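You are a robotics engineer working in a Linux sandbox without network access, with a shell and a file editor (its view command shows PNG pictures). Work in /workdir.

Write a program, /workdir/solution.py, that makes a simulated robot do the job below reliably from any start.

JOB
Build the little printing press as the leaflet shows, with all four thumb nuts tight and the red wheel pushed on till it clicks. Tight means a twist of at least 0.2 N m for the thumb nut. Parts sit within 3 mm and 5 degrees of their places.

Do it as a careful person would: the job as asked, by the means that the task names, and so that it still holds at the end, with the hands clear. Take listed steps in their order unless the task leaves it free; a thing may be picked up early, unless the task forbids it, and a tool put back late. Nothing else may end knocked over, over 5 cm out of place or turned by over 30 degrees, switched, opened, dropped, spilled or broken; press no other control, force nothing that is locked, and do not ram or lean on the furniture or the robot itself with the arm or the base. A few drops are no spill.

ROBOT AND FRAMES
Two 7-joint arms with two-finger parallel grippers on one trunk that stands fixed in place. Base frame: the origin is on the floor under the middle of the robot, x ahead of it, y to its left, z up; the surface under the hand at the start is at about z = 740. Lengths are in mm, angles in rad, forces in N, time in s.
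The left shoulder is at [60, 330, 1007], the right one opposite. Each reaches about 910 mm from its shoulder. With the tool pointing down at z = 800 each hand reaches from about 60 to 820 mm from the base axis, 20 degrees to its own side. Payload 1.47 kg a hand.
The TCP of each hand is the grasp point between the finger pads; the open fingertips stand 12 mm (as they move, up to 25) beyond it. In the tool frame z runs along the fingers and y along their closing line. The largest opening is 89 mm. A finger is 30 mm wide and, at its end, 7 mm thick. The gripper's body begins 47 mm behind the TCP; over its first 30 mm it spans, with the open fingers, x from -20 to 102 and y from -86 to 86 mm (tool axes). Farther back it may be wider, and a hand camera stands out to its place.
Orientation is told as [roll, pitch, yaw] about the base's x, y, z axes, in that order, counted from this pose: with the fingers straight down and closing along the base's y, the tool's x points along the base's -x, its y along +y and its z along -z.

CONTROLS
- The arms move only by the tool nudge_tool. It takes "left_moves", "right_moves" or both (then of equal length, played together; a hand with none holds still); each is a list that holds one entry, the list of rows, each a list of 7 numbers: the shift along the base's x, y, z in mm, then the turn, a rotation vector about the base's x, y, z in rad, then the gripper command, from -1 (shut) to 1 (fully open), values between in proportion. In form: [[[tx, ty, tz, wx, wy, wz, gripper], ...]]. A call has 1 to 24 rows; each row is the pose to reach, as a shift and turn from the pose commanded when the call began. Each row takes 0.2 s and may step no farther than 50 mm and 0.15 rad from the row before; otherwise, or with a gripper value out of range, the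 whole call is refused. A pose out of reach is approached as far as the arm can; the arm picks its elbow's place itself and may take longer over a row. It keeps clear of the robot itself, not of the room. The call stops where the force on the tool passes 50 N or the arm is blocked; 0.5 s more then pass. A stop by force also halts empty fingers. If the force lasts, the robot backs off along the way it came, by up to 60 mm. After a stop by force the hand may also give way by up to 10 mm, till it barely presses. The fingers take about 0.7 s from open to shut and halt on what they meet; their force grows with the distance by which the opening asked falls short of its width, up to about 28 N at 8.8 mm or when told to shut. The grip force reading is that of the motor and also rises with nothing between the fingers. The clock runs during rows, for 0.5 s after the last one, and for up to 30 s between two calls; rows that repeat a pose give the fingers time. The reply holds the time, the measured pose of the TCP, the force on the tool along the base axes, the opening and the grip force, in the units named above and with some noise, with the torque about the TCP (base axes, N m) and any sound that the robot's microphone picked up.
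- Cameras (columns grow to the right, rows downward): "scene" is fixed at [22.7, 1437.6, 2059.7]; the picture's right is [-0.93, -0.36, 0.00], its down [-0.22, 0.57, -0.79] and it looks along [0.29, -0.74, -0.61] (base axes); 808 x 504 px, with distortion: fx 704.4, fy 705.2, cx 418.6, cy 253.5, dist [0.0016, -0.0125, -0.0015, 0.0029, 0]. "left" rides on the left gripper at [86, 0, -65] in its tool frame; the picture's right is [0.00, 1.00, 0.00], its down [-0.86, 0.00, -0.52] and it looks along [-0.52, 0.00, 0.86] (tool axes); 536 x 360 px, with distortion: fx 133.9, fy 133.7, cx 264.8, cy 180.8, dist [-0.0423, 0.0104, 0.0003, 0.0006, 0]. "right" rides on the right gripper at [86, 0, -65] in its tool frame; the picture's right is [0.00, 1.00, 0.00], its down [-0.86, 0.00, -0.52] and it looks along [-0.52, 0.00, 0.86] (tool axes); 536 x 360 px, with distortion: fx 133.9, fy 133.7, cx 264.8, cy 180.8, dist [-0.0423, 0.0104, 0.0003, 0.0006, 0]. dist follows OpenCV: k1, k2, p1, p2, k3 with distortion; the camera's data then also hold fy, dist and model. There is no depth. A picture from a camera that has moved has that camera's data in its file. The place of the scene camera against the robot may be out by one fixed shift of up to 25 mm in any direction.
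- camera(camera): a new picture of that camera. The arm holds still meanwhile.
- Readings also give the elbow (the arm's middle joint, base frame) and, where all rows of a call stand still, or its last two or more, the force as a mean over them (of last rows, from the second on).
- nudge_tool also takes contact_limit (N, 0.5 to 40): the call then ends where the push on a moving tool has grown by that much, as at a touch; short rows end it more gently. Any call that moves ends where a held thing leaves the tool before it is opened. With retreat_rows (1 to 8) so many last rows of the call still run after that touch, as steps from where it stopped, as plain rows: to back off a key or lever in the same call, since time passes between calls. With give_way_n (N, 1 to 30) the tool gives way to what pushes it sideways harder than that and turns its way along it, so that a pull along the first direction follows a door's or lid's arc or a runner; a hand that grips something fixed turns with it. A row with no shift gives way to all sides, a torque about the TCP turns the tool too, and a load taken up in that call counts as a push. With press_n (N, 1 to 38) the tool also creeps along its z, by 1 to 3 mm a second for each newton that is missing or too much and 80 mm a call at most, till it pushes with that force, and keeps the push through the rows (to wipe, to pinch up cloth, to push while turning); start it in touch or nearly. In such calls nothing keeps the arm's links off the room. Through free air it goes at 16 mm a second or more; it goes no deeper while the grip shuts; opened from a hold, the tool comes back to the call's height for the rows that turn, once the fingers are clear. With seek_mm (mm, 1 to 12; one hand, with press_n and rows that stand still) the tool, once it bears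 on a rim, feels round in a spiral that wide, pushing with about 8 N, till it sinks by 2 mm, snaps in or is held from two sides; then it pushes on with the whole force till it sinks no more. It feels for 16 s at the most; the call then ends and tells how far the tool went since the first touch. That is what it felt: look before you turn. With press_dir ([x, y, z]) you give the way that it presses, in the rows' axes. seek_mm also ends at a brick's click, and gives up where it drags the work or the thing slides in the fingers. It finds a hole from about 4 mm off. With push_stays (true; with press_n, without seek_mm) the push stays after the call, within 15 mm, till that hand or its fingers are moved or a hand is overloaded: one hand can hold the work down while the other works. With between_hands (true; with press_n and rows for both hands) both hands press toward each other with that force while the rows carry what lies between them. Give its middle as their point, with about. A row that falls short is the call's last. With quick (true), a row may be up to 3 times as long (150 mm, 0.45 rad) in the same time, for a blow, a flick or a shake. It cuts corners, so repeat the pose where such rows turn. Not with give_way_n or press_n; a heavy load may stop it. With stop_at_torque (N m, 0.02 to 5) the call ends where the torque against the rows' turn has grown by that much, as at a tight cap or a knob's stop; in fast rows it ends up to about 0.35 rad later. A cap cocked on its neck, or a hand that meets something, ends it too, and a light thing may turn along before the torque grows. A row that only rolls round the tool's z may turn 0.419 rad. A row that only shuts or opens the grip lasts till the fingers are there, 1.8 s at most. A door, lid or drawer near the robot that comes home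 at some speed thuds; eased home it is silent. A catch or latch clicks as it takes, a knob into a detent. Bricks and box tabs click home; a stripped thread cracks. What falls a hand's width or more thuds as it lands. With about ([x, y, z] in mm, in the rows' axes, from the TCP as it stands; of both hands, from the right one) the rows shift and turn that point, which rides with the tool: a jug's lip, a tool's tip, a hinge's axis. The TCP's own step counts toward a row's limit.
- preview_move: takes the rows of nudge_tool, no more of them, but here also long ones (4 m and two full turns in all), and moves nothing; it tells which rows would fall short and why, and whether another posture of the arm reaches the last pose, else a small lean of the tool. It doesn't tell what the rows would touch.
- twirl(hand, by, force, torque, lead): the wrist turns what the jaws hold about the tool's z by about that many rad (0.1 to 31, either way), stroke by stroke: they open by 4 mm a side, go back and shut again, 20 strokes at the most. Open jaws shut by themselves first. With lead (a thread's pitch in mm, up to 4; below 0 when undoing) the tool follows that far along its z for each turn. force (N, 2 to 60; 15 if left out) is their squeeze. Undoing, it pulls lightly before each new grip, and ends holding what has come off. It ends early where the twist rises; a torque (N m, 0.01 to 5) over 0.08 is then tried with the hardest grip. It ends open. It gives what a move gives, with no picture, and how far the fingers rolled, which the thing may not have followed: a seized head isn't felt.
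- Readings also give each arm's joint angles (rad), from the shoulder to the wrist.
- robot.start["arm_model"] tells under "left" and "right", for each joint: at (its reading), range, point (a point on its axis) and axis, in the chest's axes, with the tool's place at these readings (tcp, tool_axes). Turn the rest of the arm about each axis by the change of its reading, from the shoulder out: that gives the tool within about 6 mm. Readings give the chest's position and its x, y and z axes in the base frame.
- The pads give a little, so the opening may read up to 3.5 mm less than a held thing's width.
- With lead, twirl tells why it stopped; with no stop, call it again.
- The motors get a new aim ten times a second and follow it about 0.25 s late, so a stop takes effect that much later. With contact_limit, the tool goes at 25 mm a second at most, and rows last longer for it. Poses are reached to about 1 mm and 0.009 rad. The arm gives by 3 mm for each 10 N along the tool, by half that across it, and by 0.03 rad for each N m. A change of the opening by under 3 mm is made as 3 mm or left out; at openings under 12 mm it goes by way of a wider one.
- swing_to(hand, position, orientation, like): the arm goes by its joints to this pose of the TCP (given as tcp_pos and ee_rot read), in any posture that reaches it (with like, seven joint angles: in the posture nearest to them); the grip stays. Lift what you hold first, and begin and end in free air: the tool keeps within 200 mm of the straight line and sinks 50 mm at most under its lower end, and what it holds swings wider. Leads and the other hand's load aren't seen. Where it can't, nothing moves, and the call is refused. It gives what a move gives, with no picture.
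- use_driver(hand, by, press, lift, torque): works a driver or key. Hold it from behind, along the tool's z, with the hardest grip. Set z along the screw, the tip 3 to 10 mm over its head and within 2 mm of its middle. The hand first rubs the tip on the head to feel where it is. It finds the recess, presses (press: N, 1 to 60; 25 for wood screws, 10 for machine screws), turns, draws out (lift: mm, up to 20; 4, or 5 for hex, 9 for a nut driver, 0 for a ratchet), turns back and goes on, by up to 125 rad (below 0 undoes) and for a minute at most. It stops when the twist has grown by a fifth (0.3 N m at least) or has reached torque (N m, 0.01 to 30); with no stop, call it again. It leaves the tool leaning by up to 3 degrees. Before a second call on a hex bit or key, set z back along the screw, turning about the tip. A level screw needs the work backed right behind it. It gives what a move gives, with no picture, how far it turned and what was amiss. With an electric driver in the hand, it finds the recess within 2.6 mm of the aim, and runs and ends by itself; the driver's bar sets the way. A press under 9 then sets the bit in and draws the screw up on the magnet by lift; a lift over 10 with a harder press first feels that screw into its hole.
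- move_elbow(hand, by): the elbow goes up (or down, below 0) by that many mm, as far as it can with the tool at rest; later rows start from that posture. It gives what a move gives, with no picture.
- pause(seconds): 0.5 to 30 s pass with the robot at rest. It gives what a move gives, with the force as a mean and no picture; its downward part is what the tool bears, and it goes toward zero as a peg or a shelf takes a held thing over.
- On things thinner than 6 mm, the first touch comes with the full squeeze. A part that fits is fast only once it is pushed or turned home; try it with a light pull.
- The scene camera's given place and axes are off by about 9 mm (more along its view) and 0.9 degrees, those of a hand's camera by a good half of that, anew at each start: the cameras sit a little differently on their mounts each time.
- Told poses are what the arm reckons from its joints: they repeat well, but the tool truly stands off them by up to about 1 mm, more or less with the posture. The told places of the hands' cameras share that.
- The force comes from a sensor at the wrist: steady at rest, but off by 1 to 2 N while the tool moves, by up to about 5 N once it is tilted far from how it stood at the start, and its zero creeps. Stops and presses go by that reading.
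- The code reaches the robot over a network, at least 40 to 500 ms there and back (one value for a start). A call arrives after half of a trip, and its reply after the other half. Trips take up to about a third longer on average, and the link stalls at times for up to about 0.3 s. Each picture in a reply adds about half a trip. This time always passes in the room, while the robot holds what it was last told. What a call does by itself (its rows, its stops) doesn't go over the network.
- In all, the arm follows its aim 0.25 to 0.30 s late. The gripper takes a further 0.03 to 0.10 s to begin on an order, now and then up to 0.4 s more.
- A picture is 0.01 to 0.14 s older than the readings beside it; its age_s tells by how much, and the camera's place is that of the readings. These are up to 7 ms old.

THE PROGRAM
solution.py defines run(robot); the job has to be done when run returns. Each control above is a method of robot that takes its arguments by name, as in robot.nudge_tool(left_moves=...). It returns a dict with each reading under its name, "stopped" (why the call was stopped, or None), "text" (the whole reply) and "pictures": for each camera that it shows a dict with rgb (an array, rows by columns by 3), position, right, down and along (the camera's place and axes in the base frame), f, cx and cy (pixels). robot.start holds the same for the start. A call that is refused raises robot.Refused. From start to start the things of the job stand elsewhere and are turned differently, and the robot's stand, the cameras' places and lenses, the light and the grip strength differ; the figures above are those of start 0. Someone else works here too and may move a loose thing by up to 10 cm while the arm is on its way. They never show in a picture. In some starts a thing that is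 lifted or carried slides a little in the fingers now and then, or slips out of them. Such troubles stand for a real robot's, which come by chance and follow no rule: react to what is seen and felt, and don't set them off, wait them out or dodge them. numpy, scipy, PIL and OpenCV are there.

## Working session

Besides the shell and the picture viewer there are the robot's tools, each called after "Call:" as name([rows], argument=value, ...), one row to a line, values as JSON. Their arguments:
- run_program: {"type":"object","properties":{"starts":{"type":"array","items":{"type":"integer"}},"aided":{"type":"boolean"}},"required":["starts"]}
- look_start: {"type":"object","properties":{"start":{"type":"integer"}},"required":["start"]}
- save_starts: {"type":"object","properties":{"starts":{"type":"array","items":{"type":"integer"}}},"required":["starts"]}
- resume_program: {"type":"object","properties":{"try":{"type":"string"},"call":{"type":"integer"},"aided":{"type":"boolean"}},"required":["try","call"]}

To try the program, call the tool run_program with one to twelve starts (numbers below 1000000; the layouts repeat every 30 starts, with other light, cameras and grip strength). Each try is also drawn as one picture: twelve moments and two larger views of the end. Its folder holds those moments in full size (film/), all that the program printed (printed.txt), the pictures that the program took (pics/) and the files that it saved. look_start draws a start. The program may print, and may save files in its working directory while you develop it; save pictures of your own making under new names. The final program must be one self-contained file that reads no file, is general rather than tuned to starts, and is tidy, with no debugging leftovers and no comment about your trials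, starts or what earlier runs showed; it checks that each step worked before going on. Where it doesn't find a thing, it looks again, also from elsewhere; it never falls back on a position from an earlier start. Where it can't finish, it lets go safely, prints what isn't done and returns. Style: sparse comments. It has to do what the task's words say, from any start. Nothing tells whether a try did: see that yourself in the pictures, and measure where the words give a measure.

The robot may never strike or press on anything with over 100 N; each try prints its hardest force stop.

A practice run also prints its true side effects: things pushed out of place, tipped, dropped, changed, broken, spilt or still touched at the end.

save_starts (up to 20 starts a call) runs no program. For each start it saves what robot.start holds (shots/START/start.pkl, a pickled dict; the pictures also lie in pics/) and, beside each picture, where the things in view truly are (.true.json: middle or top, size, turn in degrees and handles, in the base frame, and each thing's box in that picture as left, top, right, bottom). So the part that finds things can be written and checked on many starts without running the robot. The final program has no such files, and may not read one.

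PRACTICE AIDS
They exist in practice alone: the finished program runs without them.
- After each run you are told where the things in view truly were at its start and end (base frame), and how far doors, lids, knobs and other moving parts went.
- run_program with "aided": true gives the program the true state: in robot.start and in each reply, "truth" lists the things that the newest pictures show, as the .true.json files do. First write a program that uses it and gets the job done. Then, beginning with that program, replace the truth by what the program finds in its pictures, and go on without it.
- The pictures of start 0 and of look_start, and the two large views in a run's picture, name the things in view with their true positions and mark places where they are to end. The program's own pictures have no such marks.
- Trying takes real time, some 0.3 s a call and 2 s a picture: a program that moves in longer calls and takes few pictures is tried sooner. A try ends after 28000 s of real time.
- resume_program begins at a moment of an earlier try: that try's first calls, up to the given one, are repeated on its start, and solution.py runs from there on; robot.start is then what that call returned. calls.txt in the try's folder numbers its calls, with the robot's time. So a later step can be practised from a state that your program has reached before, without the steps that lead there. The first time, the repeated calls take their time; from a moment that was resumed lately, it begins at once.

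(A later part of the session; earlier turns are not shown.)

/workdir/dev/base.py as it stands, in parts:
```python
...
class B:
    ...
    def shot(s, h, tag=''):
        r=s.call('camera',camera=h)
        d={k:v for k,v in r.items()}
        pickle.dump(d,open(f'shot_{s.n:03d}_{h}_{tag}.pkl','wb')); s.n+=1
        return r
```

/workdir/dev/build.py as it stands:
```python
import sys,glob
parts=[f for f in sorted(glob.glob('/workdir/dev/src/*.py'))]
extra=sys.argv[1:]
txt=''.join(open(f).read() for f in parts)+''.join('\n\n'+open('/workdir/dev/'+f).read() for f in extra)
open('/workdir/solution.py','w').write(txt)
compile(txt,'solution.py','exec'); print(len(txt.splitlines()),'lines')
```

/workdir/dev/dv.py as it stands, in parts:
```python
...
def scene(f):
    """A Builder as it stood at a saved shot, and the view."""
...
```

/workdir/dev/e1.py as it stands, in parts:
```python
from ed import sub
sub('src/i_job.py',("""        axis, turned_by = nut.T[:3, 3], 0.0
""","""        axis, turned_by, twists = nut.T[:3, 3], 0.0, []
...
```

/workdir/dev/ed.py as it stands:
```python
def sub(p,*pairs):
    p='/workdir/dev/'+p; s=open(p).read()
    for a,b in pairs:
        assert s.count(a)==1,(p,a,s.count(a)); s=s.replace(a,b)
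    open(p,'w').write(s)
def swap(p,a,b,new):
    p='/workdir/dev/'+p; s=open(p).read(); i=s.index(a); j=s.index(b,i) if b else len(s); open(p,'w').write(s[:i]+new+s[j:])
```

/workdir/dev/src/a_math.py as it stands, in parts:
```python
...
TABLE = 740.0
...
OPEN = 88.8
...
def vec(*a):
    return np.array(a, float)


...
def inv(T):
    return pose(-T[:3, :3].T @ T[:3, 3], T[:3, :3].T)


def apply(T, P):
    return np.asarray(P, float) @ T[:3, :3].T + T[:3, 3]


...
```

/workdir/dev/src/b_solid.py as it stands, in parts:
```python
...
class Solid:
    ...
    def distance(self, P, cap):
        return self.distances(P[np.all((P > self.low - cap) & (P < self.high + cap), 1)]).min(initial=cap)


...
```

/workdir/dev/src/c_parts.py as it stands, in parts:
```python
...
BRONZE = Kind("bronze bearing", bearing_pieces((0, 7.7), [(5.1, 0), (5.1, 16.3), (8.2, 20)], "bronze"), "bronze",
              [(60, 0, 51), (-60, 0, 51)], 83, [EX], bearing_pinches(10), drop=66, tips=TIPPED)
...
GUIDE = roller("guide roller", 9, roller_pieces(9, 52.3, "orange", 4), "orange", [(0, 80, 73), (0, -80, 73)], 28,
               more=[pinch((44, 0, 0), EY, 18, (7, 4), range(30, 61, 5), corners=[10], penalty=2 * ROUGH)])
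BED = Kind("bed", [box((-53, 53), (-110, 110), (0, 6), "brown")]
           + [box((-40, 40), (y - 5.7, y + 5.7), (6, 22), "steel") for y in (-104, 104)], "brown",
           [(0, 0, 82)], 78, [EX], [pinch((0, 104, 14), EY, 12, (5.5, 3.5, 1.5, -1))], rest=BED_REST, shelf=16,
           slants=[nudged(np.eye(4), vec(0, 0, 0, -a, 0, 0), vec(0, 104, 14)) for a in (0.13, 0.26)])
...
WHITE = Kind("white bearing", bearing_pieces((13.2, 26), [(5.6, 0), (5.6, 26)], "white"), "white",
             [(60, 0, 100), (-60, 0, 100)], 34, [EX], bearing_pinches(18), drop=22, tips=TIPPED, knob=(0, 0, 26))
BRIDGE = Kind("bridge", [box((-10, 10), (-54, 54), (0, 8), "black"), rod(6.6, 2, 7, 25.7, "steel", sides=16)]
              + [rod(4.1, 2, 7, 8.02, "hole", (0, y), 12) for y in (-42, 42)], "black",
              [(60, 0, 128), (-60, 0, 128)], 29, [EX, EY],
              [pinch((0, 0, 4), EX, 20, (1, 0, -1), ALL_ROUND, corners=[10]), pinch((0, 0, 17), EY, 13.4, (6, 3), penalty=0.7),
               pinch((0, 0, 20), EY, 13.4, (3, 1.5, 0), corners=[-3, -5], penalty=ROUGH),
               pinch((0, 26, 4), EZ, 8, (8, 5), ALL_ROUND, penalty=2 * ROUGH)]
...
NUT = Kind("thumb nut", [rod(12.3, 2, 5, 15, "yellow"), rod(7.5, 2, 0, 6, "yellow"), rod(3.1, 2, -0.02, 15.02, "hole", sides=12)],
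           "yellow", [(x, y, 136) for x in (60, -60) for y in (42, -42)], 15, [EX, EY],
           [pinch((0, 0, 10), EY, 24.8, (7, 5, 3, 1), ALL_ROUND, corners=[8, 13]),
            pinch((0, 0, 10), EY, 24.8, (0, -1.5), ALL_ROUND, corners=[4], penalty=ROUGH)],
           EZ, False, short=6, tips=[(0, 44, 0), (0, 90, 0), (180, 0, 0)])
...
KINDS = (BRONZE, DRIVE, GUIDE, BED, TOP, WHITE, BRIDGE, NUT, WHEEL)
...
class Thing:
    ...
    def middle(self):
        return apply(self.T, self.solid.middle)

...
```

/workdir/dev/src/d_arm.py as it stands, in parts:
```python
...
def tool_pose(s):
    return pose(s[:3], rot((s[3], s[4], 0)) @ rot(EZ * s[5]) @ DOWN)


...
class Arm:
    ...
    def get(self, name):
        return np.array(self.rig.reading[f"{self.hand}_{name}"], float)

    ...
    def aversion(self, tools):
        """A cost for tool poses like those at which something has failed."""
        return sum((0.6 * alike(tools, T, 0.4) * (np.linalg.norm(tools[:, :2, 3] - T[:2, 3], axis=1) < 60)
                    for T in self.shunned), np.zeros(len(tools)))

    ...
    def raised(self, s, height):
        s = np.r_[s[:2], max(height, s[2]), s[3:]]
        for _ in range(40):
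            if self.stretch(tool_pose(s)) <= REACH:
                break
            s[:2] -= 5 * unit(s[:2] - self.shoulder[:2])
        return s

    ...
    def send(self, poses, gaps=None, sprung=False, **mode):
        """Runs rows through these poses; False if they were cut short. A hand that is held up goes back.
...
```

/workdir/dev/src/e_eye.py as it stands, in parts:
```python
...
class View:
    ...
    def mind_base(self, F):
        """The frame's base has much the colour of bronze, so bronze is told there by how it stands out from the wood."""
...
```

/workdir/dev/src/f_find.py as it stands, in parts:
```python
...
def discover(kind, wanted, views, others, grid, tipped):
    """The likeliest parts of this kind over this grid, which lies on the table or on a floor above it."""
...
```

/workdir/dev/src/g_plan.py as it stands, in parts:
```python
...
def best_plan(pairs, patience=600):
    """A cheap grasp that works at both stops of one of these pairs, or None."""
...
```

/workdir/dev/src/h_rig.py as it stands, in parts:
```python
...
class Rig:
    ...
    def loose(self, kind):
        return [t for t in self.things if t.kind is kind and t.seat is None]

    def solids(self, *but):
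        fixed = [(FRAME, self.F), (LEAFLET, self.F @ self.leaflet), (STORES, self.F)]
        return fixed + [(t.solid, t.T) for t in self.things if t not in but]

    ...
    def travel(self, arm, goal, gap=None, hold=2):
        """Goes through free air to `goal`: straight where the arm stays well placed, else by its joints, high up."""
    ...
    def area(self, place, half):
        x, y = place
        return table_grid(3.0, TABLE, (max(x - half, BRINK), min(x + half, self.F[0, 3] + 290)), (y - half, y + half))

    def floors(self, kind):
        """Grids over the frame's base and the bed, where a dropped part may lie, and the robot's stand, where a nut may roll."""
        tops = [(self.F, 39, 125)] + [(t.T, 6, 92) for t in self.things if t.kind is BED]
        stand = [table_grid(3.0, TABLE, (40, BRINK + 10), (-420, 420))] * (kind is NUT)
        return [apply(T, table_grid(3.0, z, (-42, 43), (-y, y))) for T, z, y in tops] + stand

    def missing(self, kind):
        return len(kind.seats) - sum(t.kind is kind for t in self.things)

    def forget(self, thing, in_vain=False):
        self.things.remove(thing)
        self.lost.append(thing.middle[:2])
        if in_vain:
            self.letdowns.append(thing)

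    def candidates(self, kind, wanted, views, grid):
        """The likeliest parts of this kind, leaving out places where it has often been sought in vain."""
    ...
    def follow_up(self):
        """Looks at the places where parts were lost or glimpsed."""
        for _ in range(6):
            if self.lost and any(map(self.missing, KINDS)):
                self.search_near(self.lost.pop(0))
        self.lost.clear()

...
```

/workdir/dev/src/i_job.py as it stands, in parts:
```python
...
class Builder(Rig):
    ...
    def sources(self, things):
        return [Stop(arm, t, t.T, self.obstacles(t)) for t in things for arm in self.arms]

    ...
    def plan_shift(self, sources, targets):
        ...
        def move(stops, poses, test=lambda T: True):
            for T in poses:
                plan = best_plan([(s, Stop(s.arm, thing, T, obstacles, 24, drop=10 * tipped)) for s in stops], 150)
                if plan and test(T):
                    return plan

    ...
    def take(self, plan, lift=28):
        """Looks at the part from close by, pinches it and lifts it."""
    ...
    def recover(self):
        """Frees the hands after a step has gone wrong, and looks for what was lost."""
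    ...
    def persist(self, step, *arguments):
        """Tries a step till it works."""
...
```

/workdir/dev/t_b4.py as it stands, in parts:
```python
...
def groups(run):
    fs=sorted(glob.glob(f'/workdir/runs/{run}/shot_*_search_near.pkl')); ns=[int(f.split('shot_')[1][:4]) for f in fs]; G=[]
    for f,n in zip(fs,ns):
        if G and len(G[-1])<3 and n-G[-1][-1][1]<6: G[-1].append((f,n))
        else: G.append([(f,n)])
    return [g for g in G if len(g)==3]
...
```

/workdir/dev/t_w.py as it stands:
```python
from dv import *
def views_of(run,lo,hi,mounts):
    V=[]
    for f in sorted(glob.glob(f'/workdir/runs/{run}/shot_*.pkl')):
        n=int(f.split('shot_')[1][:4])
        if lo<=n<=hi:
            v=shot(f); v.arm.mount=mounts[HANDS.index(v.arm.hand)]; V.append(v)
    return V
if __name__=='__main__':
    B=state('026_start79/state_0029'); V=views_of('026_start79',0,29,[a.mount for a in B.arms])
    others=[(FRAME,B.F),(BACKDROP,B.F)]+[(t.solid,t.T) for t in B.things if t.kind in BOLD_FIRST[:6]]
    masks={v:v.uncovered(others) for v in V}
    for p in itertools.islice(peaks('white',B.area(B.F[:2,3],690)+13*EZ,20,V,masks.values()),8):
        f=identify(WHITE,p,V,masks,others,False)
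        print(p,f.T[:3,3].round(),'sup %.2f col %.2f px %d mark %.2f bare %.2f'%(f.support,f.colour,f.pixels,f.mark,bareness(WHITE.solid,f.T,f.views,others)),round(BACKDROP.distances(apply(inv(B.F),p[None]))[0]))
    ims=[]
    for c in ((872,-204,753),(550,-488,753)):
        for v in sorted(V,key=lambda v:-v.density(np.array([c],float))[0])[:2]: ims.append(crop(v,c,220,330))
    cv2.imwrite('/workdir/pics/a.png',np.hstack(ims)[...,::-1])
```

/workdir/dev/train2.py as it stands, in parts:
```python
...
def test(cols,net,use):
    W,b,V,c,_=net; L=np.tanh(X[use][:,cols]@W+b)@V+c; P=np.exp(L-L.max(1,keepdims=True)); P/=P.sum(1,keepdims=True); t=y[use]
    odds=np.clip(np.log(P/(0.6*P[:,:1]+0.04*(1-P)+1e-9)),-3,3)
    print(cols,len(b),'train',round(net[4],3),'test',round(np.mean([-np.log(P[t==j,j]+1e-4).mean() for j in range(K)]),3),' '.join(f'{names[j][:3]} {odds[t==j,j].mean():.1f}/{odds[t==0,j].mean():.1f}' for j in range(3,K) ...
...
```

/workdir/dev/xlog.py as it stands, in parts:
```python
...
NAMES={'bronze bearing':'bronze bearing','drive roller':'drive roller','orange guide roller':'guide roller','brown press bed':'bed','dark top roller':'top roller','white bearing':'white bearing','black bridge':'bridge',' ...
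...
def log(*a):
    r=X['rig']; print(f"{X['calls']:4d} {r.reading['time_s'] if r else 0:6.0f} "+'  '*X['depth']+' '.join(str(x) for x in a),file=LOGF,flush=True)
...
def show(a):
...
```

View /workdir/pics/a.png

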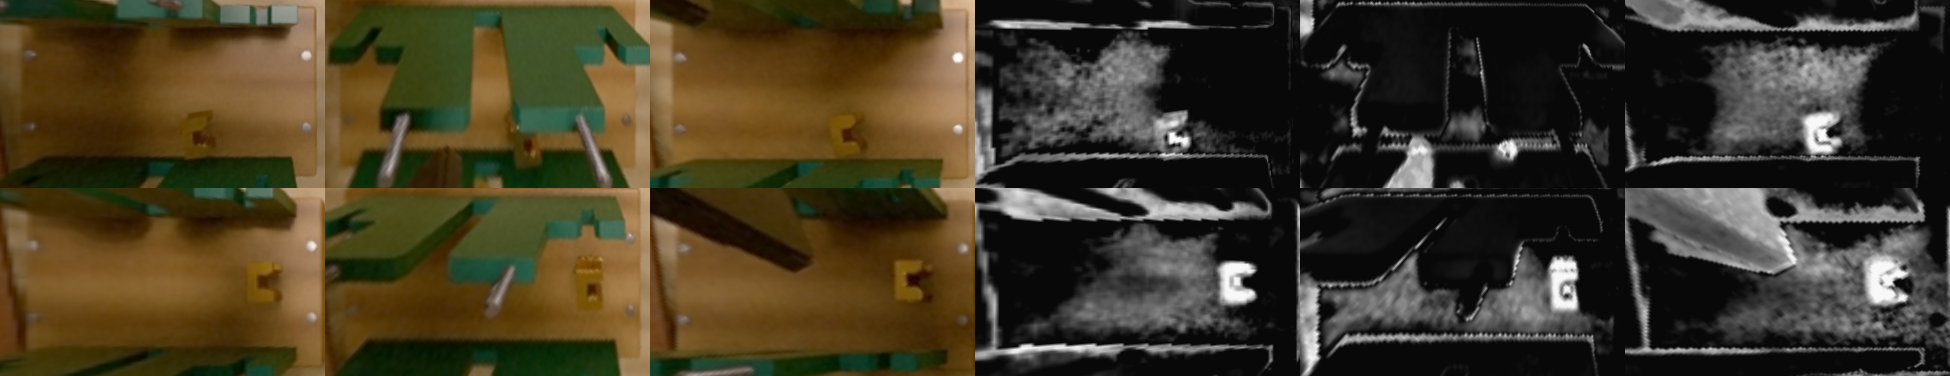

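```bash
cd /workdir/dev; export OMP_NUM_THREADS=1 OPENBLAS_NUM_THREADS=1; cat > t_b12.py <<'E'
from t_b4 import *
run='044_start1143'
g=groups(run)[1]
B,a,v=scene(g[0][0][len('/workdir/runs/'):]); V=[shot(f) for f,n in g]
for v in V: v.mind_base(B.F)
print([(t.kind.name,t.middle.round(),t.seat) for t in B.things if t.kind is BRONZE or np.linalg.norm(t.middle[:2]-(650,-18))<100])
for grid in (B.area(vec(651,-18),300),B.floors(BRONZE)[0]):
    print([(apply(f.T,BRONZE.solid.middle).round(),f"m{f.mark:.2f} s{f.support:.2f} c{f.colour:.1f} px{f.pixels:.0f}") for f in discover(BRONZE,1,V,B.solids(),grid,True)])
print([t.middle for t in B.candidates(BRONZE,1,V,B.area(vec(651,-18),300))])
p=vec(644,-23,789)
for S,T in B.solids(): 
    d=S.distance(apply(inv(T),p[None]),20)
    if d<20: print(S.low,S.high,d,np.linalg.norm(apply(T,S.middle)-p))
E
python t_b12.py; awk '$1>=54 && $1<=64' ../runs/044_start1143/log.txt | cut -c1-200
```

```text
[('bronze bearing', array([ 542., -217.,  750.]), 5)]
[]
[(array([650., -17., 788.]), 'm0.32 s0.52 c2.1 px755')]
[array([649.95, -17.32, 788.18])]
[ -72. -125.    0.] [ 72. 125. 151.] 9.978649836169438 80.51484312862905
  54    131     forget bronze bearing@[651. -18. 788.]
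  54    131     search_near [651. -18.]
  63    145       near [651. -18.] ['thumb nut@[653. -20. 790.] lie44 truth-est [133.2 -87.4 -44.3]'] missing ['bronze bearing']
  63    145   search
```

```bash
cd /workdir/dev; export OMP_NUM_THREADS=1 OPENBLAS_NUM_THREADS=1; python - <<'E'
from ed import sub
sub('src/h_rig.py',('''        tops = [(self.F, 39, 125)] + [(t.T, 6, 92) for t in self.things if t.kind is BED]
''','''        if kind is NUT and self.missing(BRONZE):
            return []  # A bronze bearing in the frame would pass for a nut.
        tops = [(self.F, 39, 125)] + [(t.T, 6, 92) for t in self.things if t.kind is BED]
'''))
sub('src/i_job.py',('''                if plan and test(T):
''','''                if plan and plan.arm.aversion(plan.goal[None] @ plan.hold)[0] < 0.5 and test(T):
'''))
E
cat > x7.py <<'E'
def drop_in(self,kind,rng,z=(185,200),xs=35,ys=70):
    plan=best_plan([(s,s) for s in self.sources(self.loose(kind))])
    if not plan: return []
    arm=plan.arm; t=plan.thing
    self.take(plan)
    p=apply(self.F,vec(rng.uniform(-xs,xs),rng.uniform(-ys,ys),rng.uniform(*z)))
    self.travel(arm,tool_pose(arm.raised(vec(*p,0,0,arm.side*rng.uniform(0.5,1.6)),0)))
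    arm.load=None; arm.send([arm.T]*3,min(OPEN,plan.width+12)); t.T=arm.T@t.hold
    log('DROP',show(t)); self.forget(t); self.follow_up()
    log('TRUE',[(u['centre'],u['tilt']) for u in self.reading['truth'] if NAMES.get(u['name'])==kind.name])
def build(self):
    self.persist(self.survey); self.persist(self.search, KINDS); self.persist(self.clear_site)
    rng=np.random.default_rng(int(abs(self.F[1,3])*1000)%9973+1)
    while self.open:
        kind,seat=self.open[0]
        if (kind,seat) in ((BRONZE,1),(GUIDE,1),(WHITE,1),(BRIDGE,1)):
            try: self.recover(); drop_in(self,kind,rng,xs=50)
            except Trouble as e: log('!!',e)
        self.persist(self.fit,*self.open[0]); self.open.pop(0)
        if kind is BRIDGE and seat: break
    log('end')
Builder.build=build
E
grep -h "slipped" ../runs/0{3[4-9],4[0-2]}_*/log.txt | sed 's/.*the \(.*\) slipped/\1/' | sort | uniq -c; for r in ../runs/0{3[4-9],4[0-2]}_*; do grep -A1 "slipped" $r/log.txt | grep -m9 forget | sed "s|^|$(basename $r) $(grep -m1 ' F \[' $r/log.txt | sed 's/.*F \(\[[^]]*\]\).*/\1/') |" ; done | awk '{$1=$1};1' | cut -c1-120 | head -90
```

```text
      1 bed
     13 bridge
     10 bronze bearing
      2 drive roller
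      7 guide roller
     20 thumb nut
      1 top roller
      1 wheel
      7 white bearing
034_start1022 [ 650.26 -199.62 739.99] 38 102 forget white bearing@[534. -36. 930.]
034_start1022 [ 650.26 -199.62 739.99] 71 189 forget bronze bearing@[ 530. -191. 915.]
034_start1025 [ 649.13 -149.24 740.01] 195 451 forget white bearing@[ 502. -461. 780.]
034_start1025 [ 649.13 -149.24 740.01] 459 1166 forget thumb nut@[508. -85. 934.]
034_start1028 [ 648.37 -148.45 739.97] 75 180 forget drive roller@[653. 96. 933.]
034_start1032 [700.31 -99.97 739.97] 286 612 forget bridge@[ 656. -442. 885.]
034_start1032 [700.31 -99.97 739.97] 691 1561 forget thumb nut@[ 543. -141. 935.]
034_start1034 [650.18 0.32 739.98] 54 143 forget thumb nut@[370. -60. 885.]
036_start1051 [ 649.86 -148.61 740.02] 62 174 forget bronze bearing@[ 448. -207. 777.]
036_start1051 [ 649.86 -148.61 740.02] 373 1019 forget thumb nut@[408. 106. 934.]
036_start1051 [ 649.86 -148.61 740.02] 542 1589 forget thumb nut@[442. -12. 935.]
036_start1053 [648.94 -98.86 739.96] 276 596 forget guide roller@[687. 300. 939.]
036_start1053 [648.94 -98.86 739.96] 476 1062 forget bridge@[ 536. -474. 780.]
036_start1059 [649.44 0.41 739.98] 38 106 forget white bearing@[783. -88. 875.]
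036_start1059 [649.44 0.41 739.98] 479 1365 forget thumb nut@[487. 197. 780.]
036_start1067 [649.74 -49.94 739.97] 121 296 forget guide roller@[681. 356. 780.]
036_start1067 [649.74 -49.94 739.97] 288 686 forget bridge@[412. 35. 933.]
036_start1067 [649.74 -49.94 739.97] 609 1728 forget wheel@[638. 26. 975.]
037_start1095 [649.2 -99.51 739.98] 82 209 forget drive roller@[661. 147. 794.]
037_start1096 [649.61 100.32 740.01] 69 177 forget thumb nut@[369. 40. 905.]
037_start1096 [649.61 100.32 740.01] 174 410 forget bed@[ 736. -225. 791.]
037_start1096 [649.61 100.32 740.01] 212 496 forget top roller@[645. 363. 795.]
037_start1099 [700.02 -48.96 740.05] 301 708 forget thumb nut@[777. 316. 776.]
037_start1103 [649.63 -50.48 739.89] 352 842 forget thumb nut@[565. -1. 935.]
040_start1111 [ 650.79 -149.47 740.01] 57 147 forget thumb nut@[ 792. -217. 790.]
040_start1111 [ 650.79 -149.47 740.01] 76 196 forget thumb nut@[ 652. -136. 925.]
040_start1111 [ 650.79 -149.47 740.01] 130 348 forget white bearing@[430. 1. 768.]
040_start1112 [ 649.99 -199.88 739.96] 130 309 forget guide roller@[703. 209. 778.]
040_start1112 [ 649.99 -199.88 739.96] 334 763 forget bridge@[ 507. -548. 940.]
040_start1113 [649.44 -99.73 739.95] 500 1364 forget thumb nut@[546. -45. 934.]
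040_start1118 [ 650.03 -149.66 739.9 ] 281 651 forget thumb nut@[416. 41. 918.]
040_start1120 [ 649.75 -198.7 740.08] 310 689 forget thumb nut@[ 516. -109. 776.]
040_start1121 [ 650.08 -100.31 739.93] 116 331 forget bronze bearing@[433. -81. 777.]
040_start1121 [ 650.08 -100.31 739.93] 527 1568 forget thumb nut@[504. 45. 772.]
040_start1121 [ 650.08 -100.31 739.93] 543 1602 forget thumb nut@[504. 45. 896.]
041_start1125 [649.13 -98.82 739.95] 35 80 forget bronze bearing@[423. -88. 905.]
041_start1125 [649.13 -98.82 739.95] 67 149 forget bronze bearing@[536. -96. 777.]
041_start1125 [649.13 -98.82 739.95] 370 891 forget thumb nut@[485. -55. 935.]
041_start1125 [649.13 -98.82 739.95] 440 1132 forget thumb nut@[356. -42. 776.]
041_start1128 [650.44 0.3 739.99] 103 296 forget guide roller@[680. 391. 846.]
041_start1129 [700.37 -49.83 739.95] 107 224 forget guide roller@[659. 233. 939.]
041_start1129 [700.37 -49.83 739.95] 135 279 forget guide roller@[664. 116. 940.]
041_start1133 [649.86 -49.73 740. ] 56 117 forget bronze bearing@[ 646. -507. 775.]
041_start1133 [649.86 -49.73 740. ] 246 517 forget white bearing@[ 480. -218. 917.]
041_start1133 [649.86 -49.73 740. ] 417 940 forget thumb nut@[551. -4. 935.]
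042_start1135 [649.65 -0.17 740. ] 287 753 forget bridge@[ 597. -179. 939.]
042_start1137 [ 649.85 -100.17 740.06] 34 88 forget bronze bearing@[ 705. -110. 913.]
042_start1138 [ 650.69 -201.42 739.92] 110 255 forget bronze bearing@[ 623. -588. 915.]
042_start1138 [ 650.69 -201.42 739.92] 185 429 forget guide roller@[536. 154. 815.]
042_start1141 [ 649.46 -149.21 739.94] 35 94 forget thumb nut@[ 640. -141. 927.]
042_start1141 [ 649.46 -149.21 739.94] 68 182 forget bronze bearing@[ 447. -207. 867.]
042_start1141 [ 649.46 -149.21 739.94] 251 668 forget white bearing@[431. 2. 890.]
042_start1141 [ 649.46 -149.21 739.94] 338 882 forget bridge@[ 392. -323. 923.]
042_start1144 [649.64 -0.3 740.1 ] 76 198 forget bronze bearing@[415. -7. 874.]
```

```bash
cd /workdir/dev; python - <<'E'
s=open('x7.py').read(); s=s[:s.index('def build')]+'''def build(self):
    self.persist(self.survey); self.persist(self.search, KINDS); self.persist(self.clear_site)
    rng=np.random.default_rng(int(abs(self.F[1,3])*1000)%9973+1)
    todo=[(GUIDE,rng.integers(2)),(WHITE,rng.integers(2)),(BRIDGE,rng.integers(2)),(NUT,rng.integers(2))]
    while self.open:
        kind,seat=self.open[0]
        if (kind,seat) in todo:
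            try: self.recover(); drop_in(self,kind,rng,z=(193,200),xs=60,ys=90)
            except Trouble as e: log('!!',e)
        try: self.persist(self.fit,*self.open[0])
        except Stuck as e:
            log('FAILED',kind.name,e)
            if kind is GUIDE: raise
            for t in self.loose(kind):
                if t.floor>TABLE+30: t.seat=9
            if not self.loose(kind) or kind is not NUT: raise
        self.open.pop(0)
        if kind is NUT and seat==1: break
    log('end')
Builder.build=build
'''
open('x7.py','w').write(s)
E
python build.py xlog.py x7.py
```

```text
2228 lines
```

Call:
run_program(starts=[1137,1098,1100,1118,1122,1126,1129,1143], aided=true)

```text
start 1137: the program ran to its end; ended at 554 s after 255 calls; force stops 0; side effects: none; picture: runs/045_start1137/film.png
truly, at the start (base frame, mm): bronze bearing middle [535.0, -93.0, 750.0], turned 49.0 degrees; white bearing middle [460.0, -436.0, 753.0], turned 123.0 degrees; black bridge middle [459.0, -15.0, 753.0], turned -150.0 degrees; bronze bearing middle [622.0, -288.0, 750.0], turned 117.0 degrees; white bearing middle [725.0, -286.0, 753.0], turned 133.0 degrees; black bridge middle [444.0, -277.0, 753.0], turned 11.0 degrees; drive roller middle [616.0, 148.0, 766.0], turned -116.0 degrees; dark top roller middle [662.0, 210.0, 768.0], turned -116.0 degrees; orange guide roller middle [691.0, 270.0, 757.0], turned -116.0 degrees; orange guide roller middle [713.0, 315.0, 757.0], turned -116.0 degrees; brown press bed middle [729.0, -450.0, 767.0], turned -46.0 degrees; thumb nut middle [469.0, -114.0, 747.0], turned -43.0 degrees; thumb nut middle [412.0, -133.0, 747.0], turned -112.0 degrees; thumb nut middle [554.0, 53.0, 747.0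], turned 0.0 degrees; thumb nut middle [541.0, 257.0, 747.0], turned 105.0 degrees; red hand wheel middle [765.0, 11.0, 798.0], turned -79.0 degrees
truly, at the end (base frame, mm): bronze bearing middle [590.0, -100.0, 801.0], turned 90.0 degrees; white bearing middle [460.0, -436.0, 753.0], turned 123.0 degrees; black bridge middle [459.0, -15.0, 753.0], turned -150.0 degrees; bronze bearing middle [710.0, -100.0, 801.0], turned 89.0 degrees; white bearing middle [725.0, -286.0, 753.0], turned 133.0 degrees; black bridge middle [444.0, -277.0, 753.0], turned 11.0 degrees; drive roller middle [636.0, -100.0, 804.0], turned -90.0 degrees; dark top roller middle [662.0, 210.0, 768.0], turned -116.0 degrees; orange guide roller middle [650.0, -20.0, 813.0], turned 90.0 degrees; orange guide roller middle [622.0, -80.0, 830.0], turned 179.0 degrees; brown press bed middle [729.0, -450.0, 767.0], turned -46.0 degrees; thumb nut middle [469.0, -114.0, 747.0], turned -43.0 degrees; thumb nut middle [412.0, -133.0, 747.0], turned -112.0 degrees; thumb nut middle [554.0, 53.0, 747.0], turned 0.0 degrees; thumb nut middle [541.0, 257.0, 747.0], turned 105.0 degrees; red hand wheel middle [765.0, 11.0, 798.0], turned -79.0 degrees
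Not finished: no guide roller was found.
Not done: guide roller 2, bed 1, top roller 1, white bearing 1, white bearing 2, bridge 1, bridge 2, thumb nut 1, thumb nut 2, thumb nut 3, thumb nut 4, wheel 1

start 1098: the program ran to its end; ended at 2193 s after 1036 calls; force stops 0; side effects: none; picture: runs/045_start1098/film.png
truly, at the start (base frame, mm): bronze bearing middle [606.0, -217.0, 750.0], turned -6.0 degrees; white bearing middle [454.0, -167.0, 753.0], turned 45.0 degrees; black bridge middle [793.0, -91.0, 753.0], turned -34.0 degrees; bronze bearing middle [506.0, -374.0, 750.0], turned 140.0 degrees; white bearing middle [485.0, -243.0, 753.0], turned 58.0 degrees; black bridge middle [471.0, -82.0, 753.0], turned 123.0 degrees; drive roller middle [662.0, 198.0, 766.0], turned -91.0 degrees; dark top roller middle [677.0, 273.0, 768.0], turned -91.0 degrees; orange guide roller middle [679.0, 340.0, 757.0], turned -91.0 degrees; orange guide roller middle [680.0, 390.0, 757.0], turned -91.0 degrees; brown press bed middle [750.0, -342.0, 767.0], turned 73.0 degrees; thumb nut middle [769.0, -3.0, 747.0], turned 40.0 degrees; thumb nut middle [464.0, 96.0, 747.0], turned -120.0 degrees; thumb nut middle [504.0, 417.0, 747.0], turned -116.0 degrees; red hand wheel middle [804.0, 208.0, 798.0], turned -90.0 degrees; roller rest middle [678.0, 288.0, 748.0], turned -91.0 degrees
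truly, at the end (base frame, mm): bronze bearing middle [590.0, 0.0, 801.0], turned 90.0 degrees; white bearing middle [454.0, -167.0, 753.0], turned 45.0 degrees; black bridge middle [430.0, 242.0, 753.0], turned -91.0 degrees; bronze bearing middle [710.0, 1.0, 801.0], turned 90.0 degrees; white bearing middle [485.0, -243.0, 753.0], turned 58.0 degrees; black bridge middle [471.0, -82.0, 753.0], turned 123.0 degrees; drive roller middle [635.0, 1.0, 804.0], turned -90.0 degrees; dark top roller middle [677.0, 272.0, 768.0], turned -91.0 degrees; orange guide roller middle [760.0, 76.0, 749.0], turned 151.0 degrees; orange guide roller middle [650.0, 80.0, 813.0], turned -90.0 degrees; brown press bed middle [750.0, -342.0, 767.0], turned 73.0 degrees; thumb nut middle [370.0, -121.0, 747.0], turned -144.0 degrees; thumb nut middle [464.0, 96.0, 747.0], turned -120.0 degrees; thumb nut middle [371.0, 31.0, 747.0], turned -4.0 degrees; thumb nut middle [504.0, 417.0, 747.0], turned -116.0 degrees; red hand wheel middle [804.0, 208.0, 798.0], turned -90.0 degrees
Not finished: no guide roller can be taken.
Not done: guide roller 2, bed 1, top roller 1, white bearing 1, white bearing 2, bridge 1, bridge 2, thumb nut 1, thumb nut 2, thumb nut 3, thumb nut 4, wheel 1

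start 1100: the program ran to its end; ended at 598 s after 284 calls; force stops 0; side effects: none; picture: runs/045_start1100/film.png
truly, at the start (base frame, mm): bronze bearing middle [531.0, -24.0, 750.0], turned 171.0 degrees; white bearing middle [594.0, -368.0, 753.0], turned -91.0 degrees; black bridge middle [687.0, -560.0, 753.0], turned 103.0 degrees; bronze bearing middle [467.0, -221.0, 750.0], turned -16.0 degrees; white bearing middle [516.0, -169.0, 753.0], turned 87.0 degrees; black bridge middle [364.0, -340.0, 753.0], turned 117.0 degrees; drive roller middle [681.0, 105.0, 766.0], turned -92.0 degrees; dark top roller middle [697.0, 180.0, 768.0], turned -92.0 degrees; orange guide roller middle [699.0, 247.0, 757.0], turned -92.0 degrees; orange guide roller middle [701.0, 297.0, 757.0], turned -92.0 degrees; brown press bed middle [735.0, -350.0, 767.0], turned -84.0 degrees; thumb nut middle [431.0, -6.0, 747.0], turned -131.0 degrees; thumb nut middle [539.0, 107.0, 747.0], turned -92.0 degrees; thumb nut middle [526.0, -67.0, 747.0], turned -7.0 degrees; thumb nut middle [480.0, -10.0, 747.0], turned -174.0 degrees; red hand wheel middle [817.0, 52.0, 798.0], turned -102.0 degrees
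truly, at the end (base frame, mm): bronze bearing middle [590.0, -100.0, 801.0], turned -90.0 degrees; white bearing middle [594.0, -368.0, 753.0], turned -91.0 degrees; black bridge middle [687.0, -560.0, 753.0], turned 103.0 degrees; white bearing middle [516.0, -169.0, 753.0], turned 87.0 degrees; black bridge middle [364.0, -340.0, 753.0], turned 117.0 degrees; drive roller middle [636.0, -100.0, 804.0], turned -90.0 degrees; dark top roller middle [697.0, 180.0, 768.0], turned -92.0 degrees; orange guide roller middle [650.0, -20.0, 813.0], turned 90.0 degrees; orange guide roller middle [684.0, -64.0, 816.0], turned -162.0 degrees; brown press bed middle [735.0, -350.0, 767.0], turned -84.0 degrees; thumb nut middle [431.0, -6.0, 747.0], turned -131.0 degrees; thumb nut middle [539.0, 107.0, 747.0], turned -92.0 degrees; thumb nut middle [526.0, -67.0, 747.0], turned -7.0 degrees; thumb nut middle [480.0, -10.0, 747.0], turned -174.0 degrees; red hand wheel middle [817.0, 52.0, 798.0], turned -102.0 degrees
Not finished: no guide roller was found.
Not done: guide roller 2, bed 1, top roller 1, white bearing 1, white bearing 2, bridge 1, bridge 2, thumb nut 1, thumb nut 2, thumb nut 3, thumb nut 4, wheel 1

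start 1118: the program ran to its end; ended at 1008 s after 439 calls; force stops 0; side effects: none; picture: runs/045_start1118/film.png
truly, at the start (base frame, mm): bronze bearing middle [606.0, -368.0, 750.0], turned -107.0 degrees; white bearing middle [426.0, -305.0, 753.0], turned -125.0 degrees; black bridge middle [502.0, -524.0, 753.0], turned 148.0 degrees; bronze bearing middle [491.0, -87.0, 750.0], turned -137.0 degrees; white bearing middle [551.0, -607.0, 753.0], turned -58.0 degrees; black bridge middle [638.0, -594.0, 753.0], turned 80.0 degrees; drive roller middle [654.0, 96.0, 766.0], turned -101.0 degrees; dark top roller middle [682.0, 167.0, 768.0], turned -101.0 degrees; orange guide roller middle [695.0, 232.0, 757.0], turned -101.0 degrees; orange guide roller middle [704.0, 282.0, 757.0], turned -101.0 degrees; brown press bed middle [728.0, -390.0, 767.0], turned -84.0 degrees; thumb nut middle [416.0, 42.0, 747.0], turned 10.0 degrees; thumb nut middle [878.0, 169.0, 747.0], turned -93.0 degrees; thumb nut middle [539.0, -21.0, 747.0], turned -6.0 degrees; thumb nut middle [566.0, 198.0, 747.0], turned 117.0 degrees; red hand wheel middle [795.0, 7.0, 798.0], turned -89.0 degrees
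truly, at the end (base frame, mm): white bearing middle [710.0, -150.0, 853.0], turned -90.0 degrees; black bridge middle [710.0, -150.0, 881.0], turned -90.0 degrees; bronze bearing middle [590.0, -150.0, 801.0], turned -90.0 degrees; white bearing middle [590.0, -150.0, 853.0], turned -90.0 degrees; black bridge middle [631.0, -98.0, 862.0], turned 90.0 degrees; drive roller middle [636.0, -150.0, 804.0], turned -90.0 degrees; dark top roller middle [651.0, -150.0, 848.0], turned 90.0 degrees; orange guide roller middle [650.0, -229.0, 813.0], turned 90.0 degrees; orange guide roller middle [650.0, -70.0, 813.0], turned -90.0 degrees; brown press bed middle [651.0, -149.0, 833.0], turned -90.0 degrees; thumb nut middle [416.0, 42.0, 747.0], turned 10.0 degrees; thumb nut middle [878.0, 169.0, 747.0], turned -93.0 degrees; thumb nut middle [539.0, -21.0, 747.0], turned -6.0 degrees; thumb nut middle [566.0, 198.0, 747.0], turned 117.0 degrees; red hand wheel middle [795.0, 7.0, 798.0], turned -89.0 degrees
Not finished: no bridge was found.
Not done: bridge 2, thumb nut 1, thumb nut 2, thumb nut 3, thumb nut 4, wheel 1

start 1122: the program ran to its end; ended at 1499 s after 556 calls; force stops 0; side effects: none; picture: runs/045_start1122/film.png
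truly, at the start (base frame, mm): bronze bearing middle [590.0, 3.0, 750.0], turned -97.0 degrees; white bearing middle [679.0, -272.0, 753.0], turned -133.0 degrees; black bridge middle [539.0, -347.0, 753.0], turned 179.0 degrees; bronze bearing middle [622.0, -251.0, 750.0], turned -90.0 degrees; white bearing middle [508.0, -283.0, 753.0], turned 104.0 degrees; black bridge middle [656.0, -442.0, 753.0], turned -78.0 degrees; drive roller middle [735.0, 116.0, 766.0], turned -57.0 degrees; dark top roller middle [705.0, 186.0, 768.0], turned -57.0 degrees; orange guide roller middle [668.0, 243.0, 757.0], turned -57.0 degrees; orange guide roller middle [641.0, 284.0, 757.0], turned -57.0 degrees; brown press bed middle [809.0, -398.0, 767.0], turned -90.0 degrees; thumb nut middle [577.0, -118.0, 747.0], turned -11.0 degrees; thumb nut middle [524.0, -141.0, 747.0], turned 65.0 degrees; thumb nut middle [519.0, 12.0, 747.0], turned 133.0 degrees; thumb nut middle [458.0, 97.0, 747.0], turned 99.0 degrees; red hand wheel middle [875.0, 125.0, 798.0], turned -111.0 degrees
truly, at the end (base frame, mm): bronze bearing middle [640.0, -99.0, 801.0], turned -90.0 degrees; white bearing middle [640.0, -100.0, 853.0], turned 90.0 degrees; black bridge middle [761.0, -99.0, 881.0], turned 90.0 degrees; white bearing middle [760.0, -100.0, 853.0], turned 90.0 degrees; black bridge middle [640.0, -99.0, 881.0], turned 90.0 degrees; drive roller middle [686.0, -100.0, 804.0], turned -90.0 degrees; dark top roller middle [701.0, -100.0, 848.0], turned -90.0 degrees; orange guide roller middle [700.0, -20.0, 813.0], turned 90.0 degrees; orange guide roller middle [700.0, -179.0, 813.0], turned -90.0 degrees; brown press bed middle [700.0, -102.0, 833.0], turned -90.0 degrees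; thumb nut middle [760.0, -58.0, 883.0], turned -5.0 degrees; thumb nut middle [760.0, -142.0, 883.0], turned 156.0 degrees; thumb nut middle [653.0, -26.0, 836.0], turned -105.0 degrees; thumb nut middle [458.0, 97.0, 747.0], turned 99.0 degrees; red hand wheel middle [875.0, 125.0, 798.0], turned -111.0 degrees

start 1126: the program ran to its end; ended at 1509 s after 782 calls; force stops 0; side effects: none; picture: runs/045_start1126/film.png
truly, at the start (base frame, mm): bronze bearing middle [623.0, -98.0, 750.0], turned 58.0 degrees; white bearing middle [483.0, -164.0, 753.0], turned -9.0 degrees; black bridge middle [480.0, -31.0, 753.0], turned -164.0 degrees; bronze bearing middle [489.0, -224.0, 750.0], turned 157.0 degrees; white bearing middle [595.0, -191.0, 753.0], turned -112.0 degrees; black bridge middle [560.0, -378.0, 753.0], turned 68.0 degrees; drive roller middle [654.0, 287.0, 766.0], turned -73.0 degrees; dark top roller middle [646.0, 363.0, 768.0], turned -73.0 degrees; orange guide roller middle [626.0, 427.0, 757.0], turned -73.0 degrees; orange guide roller middle [612.0, 475.0, 757.0], turned -73.0 degrees; brown press bed middle [736.0, -225.0, 763.0], turned -77.0 degrees; thumb nut middle [508.0, 106.0, 747.0], turned -112.0 degrees; thumb nut middle [791.0, 120.0, 747.0], turned 158.0 degrees; thumb nut middle [760.0, 504.0, 747.0], turned 115.0 degrees; thumb nut middle [511.0, 413.0, 747.0], turned 61.0 degrees; red hand wheel middle [794.0, 252.0, 798.0], turned -110.0 degrees
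truly, at the end (base frame, mm): bronze bearing middle [590.0, 100.0, 801.0], turned 90.0 degrees; white bearing middle [710.0, 100.0, 853.0], turned -90.0 degrees; black bridge middle [480.0, -31.0, 753.0], turned -164.0 degrees; white bearing middle [590.0, 100.0, 866.0], turned 90.0 degrees; black bridge middle [560.0, -378.0, 753.0], turned 68.0 degrees; drive roller middle [637.0, 100.0, 804.0], turned -90.0 degrees; dark top roller middle [651.0, 100.0, 848.0], turned -90.0 degrees; orange guide roller middle [650.0, 20.0, 813.0], turned -90.0 degrees; orange guide roller middle [650.0, 180.0, 813.0], turned -90.0 degrees; brown press bed middle [650.0, 101.0, 833.0], turned 90.0 degrees; thumb nut middle [508.0, 106.0, 747.0], turned -112.0 degrees; thumb nut middle [370.0, 40.0, 747.0], turned -156.0 degrees; thumb nut middle [760.0, 504.0, 747.0], turned 115.0 degrees; thumb nut middle [511.0, 413.0, 747.0], turned 61.0 degrees; red hand wheel middle [794.0, 252.0, 798.0], turned -110.0 degrees; roller rest middle [641.0, 377.0, 748.0], turned -73.0 degrees
Not finished: the white bearing does not go home.
Not done: white bearing 2, bridge 1, bridge 2, thumb nut 1, thumb nut 2, thumb nut 3, thumb nut 4, wheel 1

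start 1129: the program ran to its end; ended at 2731 s after 1277 calls; force stops 0; side effects: none; picture: runs/045_start1129/film.png
truly, at the start (base frame, mm): bronze bearing middle [533.0, -229.0, 750.0], turned 31.0 degrees; white bearing middle [583.0, -161.0, 753.0], turned 17.0 degrees; black bridge middle [530.0, -65.0, 753.0], turned 81.0 degrees; bronze bearing middle [632.0, -233.0, 750.0], turned 59.0 degrees; white bearing middle [550.0, -488.0, 753.0], turned -8.0 degrees; black bridge middle [510.0, -378.0, 753.0], turned 56.0 degrees; drive roller middle [629.0, 169.0, 766.0], turned -94.0 degrees; dark top roller middle [649.0, 242.0, 768.0], turned -94.0 degrees; orange guide roller middle [654.0, 309.0, 757.0], turned -94.0 degrees; orange guide roller middle [658.0, 359.0, 757.0], turned -94.0 degrees; brown press bed middle [785.0, -346.0, 767.0], turned -88.0 degrees; thumb nut middle [495.0, 262.0, 747.0], turned 34.0 degrees; thumb nut middle [565.0, 42.0, 747.0], turned -21.0 degrees; thumb nut middle [777.0, 316.0, 747.0], turned 127.0 degrees; thumb nut middle [544.0, 289.0, 747.0], turned -20.0 degrees; red hand wheel middle [812.0, 54.0, 798.0], turned -87.0 degrees
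truly, at the end (base frame, mm): bronze bearing middle [640.0, -50.0, 801.0], turned 90.0 degrees; white bearing middle [664.0, -10.0, 841.0], turned 86.0 degrees; black bridge middle [530.0, -65.0, 753.0], turned 81.0 degrees; white bearing middle [760.0, -50.0, 853.0], turned -90.0 degrees; black bridge middle [510.0, -378.0, 753.0], turned 56.0 degrees; drive roller middle [686.0, -50.0, 804.0], turned -90.0 degrees; dark top roller middle [701.0, -49.0, 848.0], turned 90.0 degrees; orange guide roller middle [699.0, -130.0, 813.0], turned -90.0 degrees; brown press bed middle [700.0, -51.0, 833.0], turned -90.0 degrees; thumb nut middle [495.0, 262.0, 747.0], turned 34.0 degrees; thumb nut middle [565.0, 42.0, 747.0], turned -21.0 degrees; thumb nut middle [777.0, 316.0, 747.0], turned 127.0 degrees; thumb nut middle [544.0, 289.0, 747.0], turned -20.0 degrees; red hand wheel middle [812.0, 54.0, 798.0], turned -87.0 degrees
Not finished: no white bearing can be taken.
Not done: white bearing 2, bridge 1, bridge 2, thumb nut 1, thumb nut 2, thumb nut 3, thumb nut 4, wheel 1

start 1143: the program ran to its end; ended at 657 s after 302 calls; force stops 0; side effects: none; picture: runs/045_start1143/film.png
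truly, at the start (base frame, mm): bronze bearing middle [542.0, -218.0, 750.0], turned -16.0 degrees; white bearing middle [533.0, -322.0, 753.0], turned 101.0 degrees; black bridge middle [459.0, -202.0, 753.0], turned 136.0 degrees; bronze bearing middle [400.0, -35.0, 750.0], turned 135.0 degrees; white bearing middle [345.0, -299.0, 753.0], turned 137.0 degrees; black bridge middle [537.0, -475.0, 753.0], turned -96.0 degrees; drive roller middle [653.0, 111.0, 766.0], turned -96.0 degrees; dark top roller middle [675.0, 185.0, 768.0], turned -96.0 degrees; orange guide roller middle [682.0, 251.0, 757.0], turned -96.0 degrees; orange guide roller middle [687.0, 301.0, 757.0], turned -96.0 degrees; brown press bed middle [692.0, -329.0, 765.0], turned -168.0 degrees; thumb nut middle [786.0, -109.0, 747.0], turned 160.0 degrees; thumb nut middle [484.0, 28.0, 747.0], turned 85.0 degrees; thumb nut middle [449.0, -114.0, 747.0], turned 141.0 degrees; thumb nut middle [475.0, 109.0, 747.0], turned 60.0 degrees; red hand wheel middle [813.0, 112.0, 798.0], turned -72.0 degrees
truly, at the end (base frame, mm): bronze bearing middle [590.0, -100.0, 801.0], turned -90.0 degrees; white bearing middle [533.0, -322.0, 753.0], turned 101.0 degrees; black bridge middle [459.0, -202.0, 753.0], turned 136.0 degrees; bronze bearing middle [710.0, -100.0, 801.0], turned 90.0 degrees; white bearing middle [345.0, -299.0, 753.0], turned 137.0 degrees; black bridge middle [537.0, -475.0, 753.0], turned -96.0 degrees; drive roller middle [635.0, -100.0, 804.0], turned -90.0 degrees; dark top roller middle [675.0, 185.0, 768.0], turned -96.0 degrees; orange guide roller middle [650.0, -20.0, 813.0], turned 90.0 degrees; orange guide roller middle [647.0, -50.0, 829.0], turned 140.0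 degrees; brown press bed middle [692.0, -329.0, 765.0], turned -168.0 degrees; thumb nut middle [370.0, 81.0, 747.0], turned 133.0 degrees; thumb nut middle [484.0, 28.0, 747.0], turned 85.0 degrees; thumb nut middle [449.0, -114.0, 747.0], turned 141.0 degrees; thumb nut middle [475.0, 109.0, 747.0], turned 60.0 degrees; red hand wheel middle [813.0, 112.0, 798.0], turned -72.0 degrees
Not finished: no guide roller was found.
Not done: guide roller 2, bed 1, top roller 1, white bearing 1, white bearing 2, bridge 1, bridge 2, thumb nut 1, thumb nut 2, thumb nut 3, thumb nut 4, wheel 1
```

```bash
cd /workdir/dev; ls; cat build.py; wc -l src/*.py; ls ../runs | tail -20; ls runs 2>/dev/null | tail
```

```text
b1.py
b2.py
base.py
base_truth.pkl
build.py
bundle.py
cal.pkl
cal2_0.pkl
cal2_1.pkl
col.pkl
dv.py
e1.py
ed.py
feat.pkl
find0.pkl
find1.pkl
fitdev.py
frame0.pkl
frames_coarse.pkl
geo.py
lab0.pkl
lab1.pkl
labs
m_frame.py
m_frames.py
m_grip.py
m_parts.py
m_wheel.py
mont.py
o0.txt
o1.txt
s.sh
shots.py
sim.py
src
src_old1
src_old2
src_old3
src_old4
src_old5
src_old6
src_old7
src_old8
state_239.pkl
sub.py
summ.py
t1.py
t2.py
t3.py
t4.py
t5.py
t_1.py
t_10.py
t_11.py
t_17.py
t_2.py
t_3.py
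t_4.py
t_5.py
t_6.py
t_7.py
t_8.py
t_9.py
t_a.py
t_b1.py
t_b10.py
t_b11.py
t_b12.py
t_b2.py
t_b3.py
t_b4.py
t_b5.py
t_b6.py
t_b7.py
t_b8.py
t_b9.py
t_cal.py
t_cal2.py
t_chain.py
t_clear.py
t_col.py
t_d.py
t_dbg.py
t_drop.py
t_feas.py
t_feas2.py
t_feat.py
t_feat2.py
t_find.py
t_find2.py
t_fl.py
t_fl2.py
t_fl3.py
t_fr.py
t_g.py
t_hid.py
t_ik.py
t_l.py
t_lab.py
t_lab2.py
t_lay.py
t_leaf.py
t_leaf2.py
t_leaf3.py
t_leaf4.py
t_leaf5.py
t_leaf6.py
t_map.py
t_mark.py
t_model.py
t_n2.py
t_near.py
t_p.py
t_plan.py
t_plot.py
t_r.py
t_rest.py
t_rk.py
t_s.py
t_sl.py
t_sl2.py
t_sup.py
t_v.py
t_w.py
t_why.py
t_x.py
t_y.py
t_z.py
train.py
train2.py
truthworld.py
u1.py
u2.py
u3.py
v1.py
v2.py
v3.py
x1.py
x2.py
x3.py
x4.py
x5.py
x6.py
x7.py
x_drop.py
x_prec.py
x_survey.py
x_survey2.py
xlib.py
xlog.py
xres.py
import sys,glob
parts=[f for f in sorted(glob.glob('/workdir/dev/src/*.py'))]
extra=sys.argv[1:]
txt=''.join(open(f).read() for f in parts)+''.join('\n\n'+open('/workdir/dev/'+f).read() for f in extra)
open('/workdir/solution.py','w').write(txt)
compile(txt,'solution.py','exec'); print(len(txt.splitlines()),'lines')
    83 src/a_math.py
    86 src/b_solid.py
   196 src/c_parts.py
   238 src/d_arm.py
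    28 src/e0_colours.py
   222 src/e_eye.py
   199 src/f_find.py
   152 src/g_plan.py
   211 src/h_rig.py
   676 src/i_job.py
  2091 total
043_start1137
043_start1143
044_start1084
044_start1098
044_start1100
044_start1111
044_start1118
044_start1122
044_start1126
044_start1129
044_start1137
044_start1143
045_start1098
045_start1100
045_start1118
045_start1122
045_start1126
045_start1129
045_start1137
045_start1143
```

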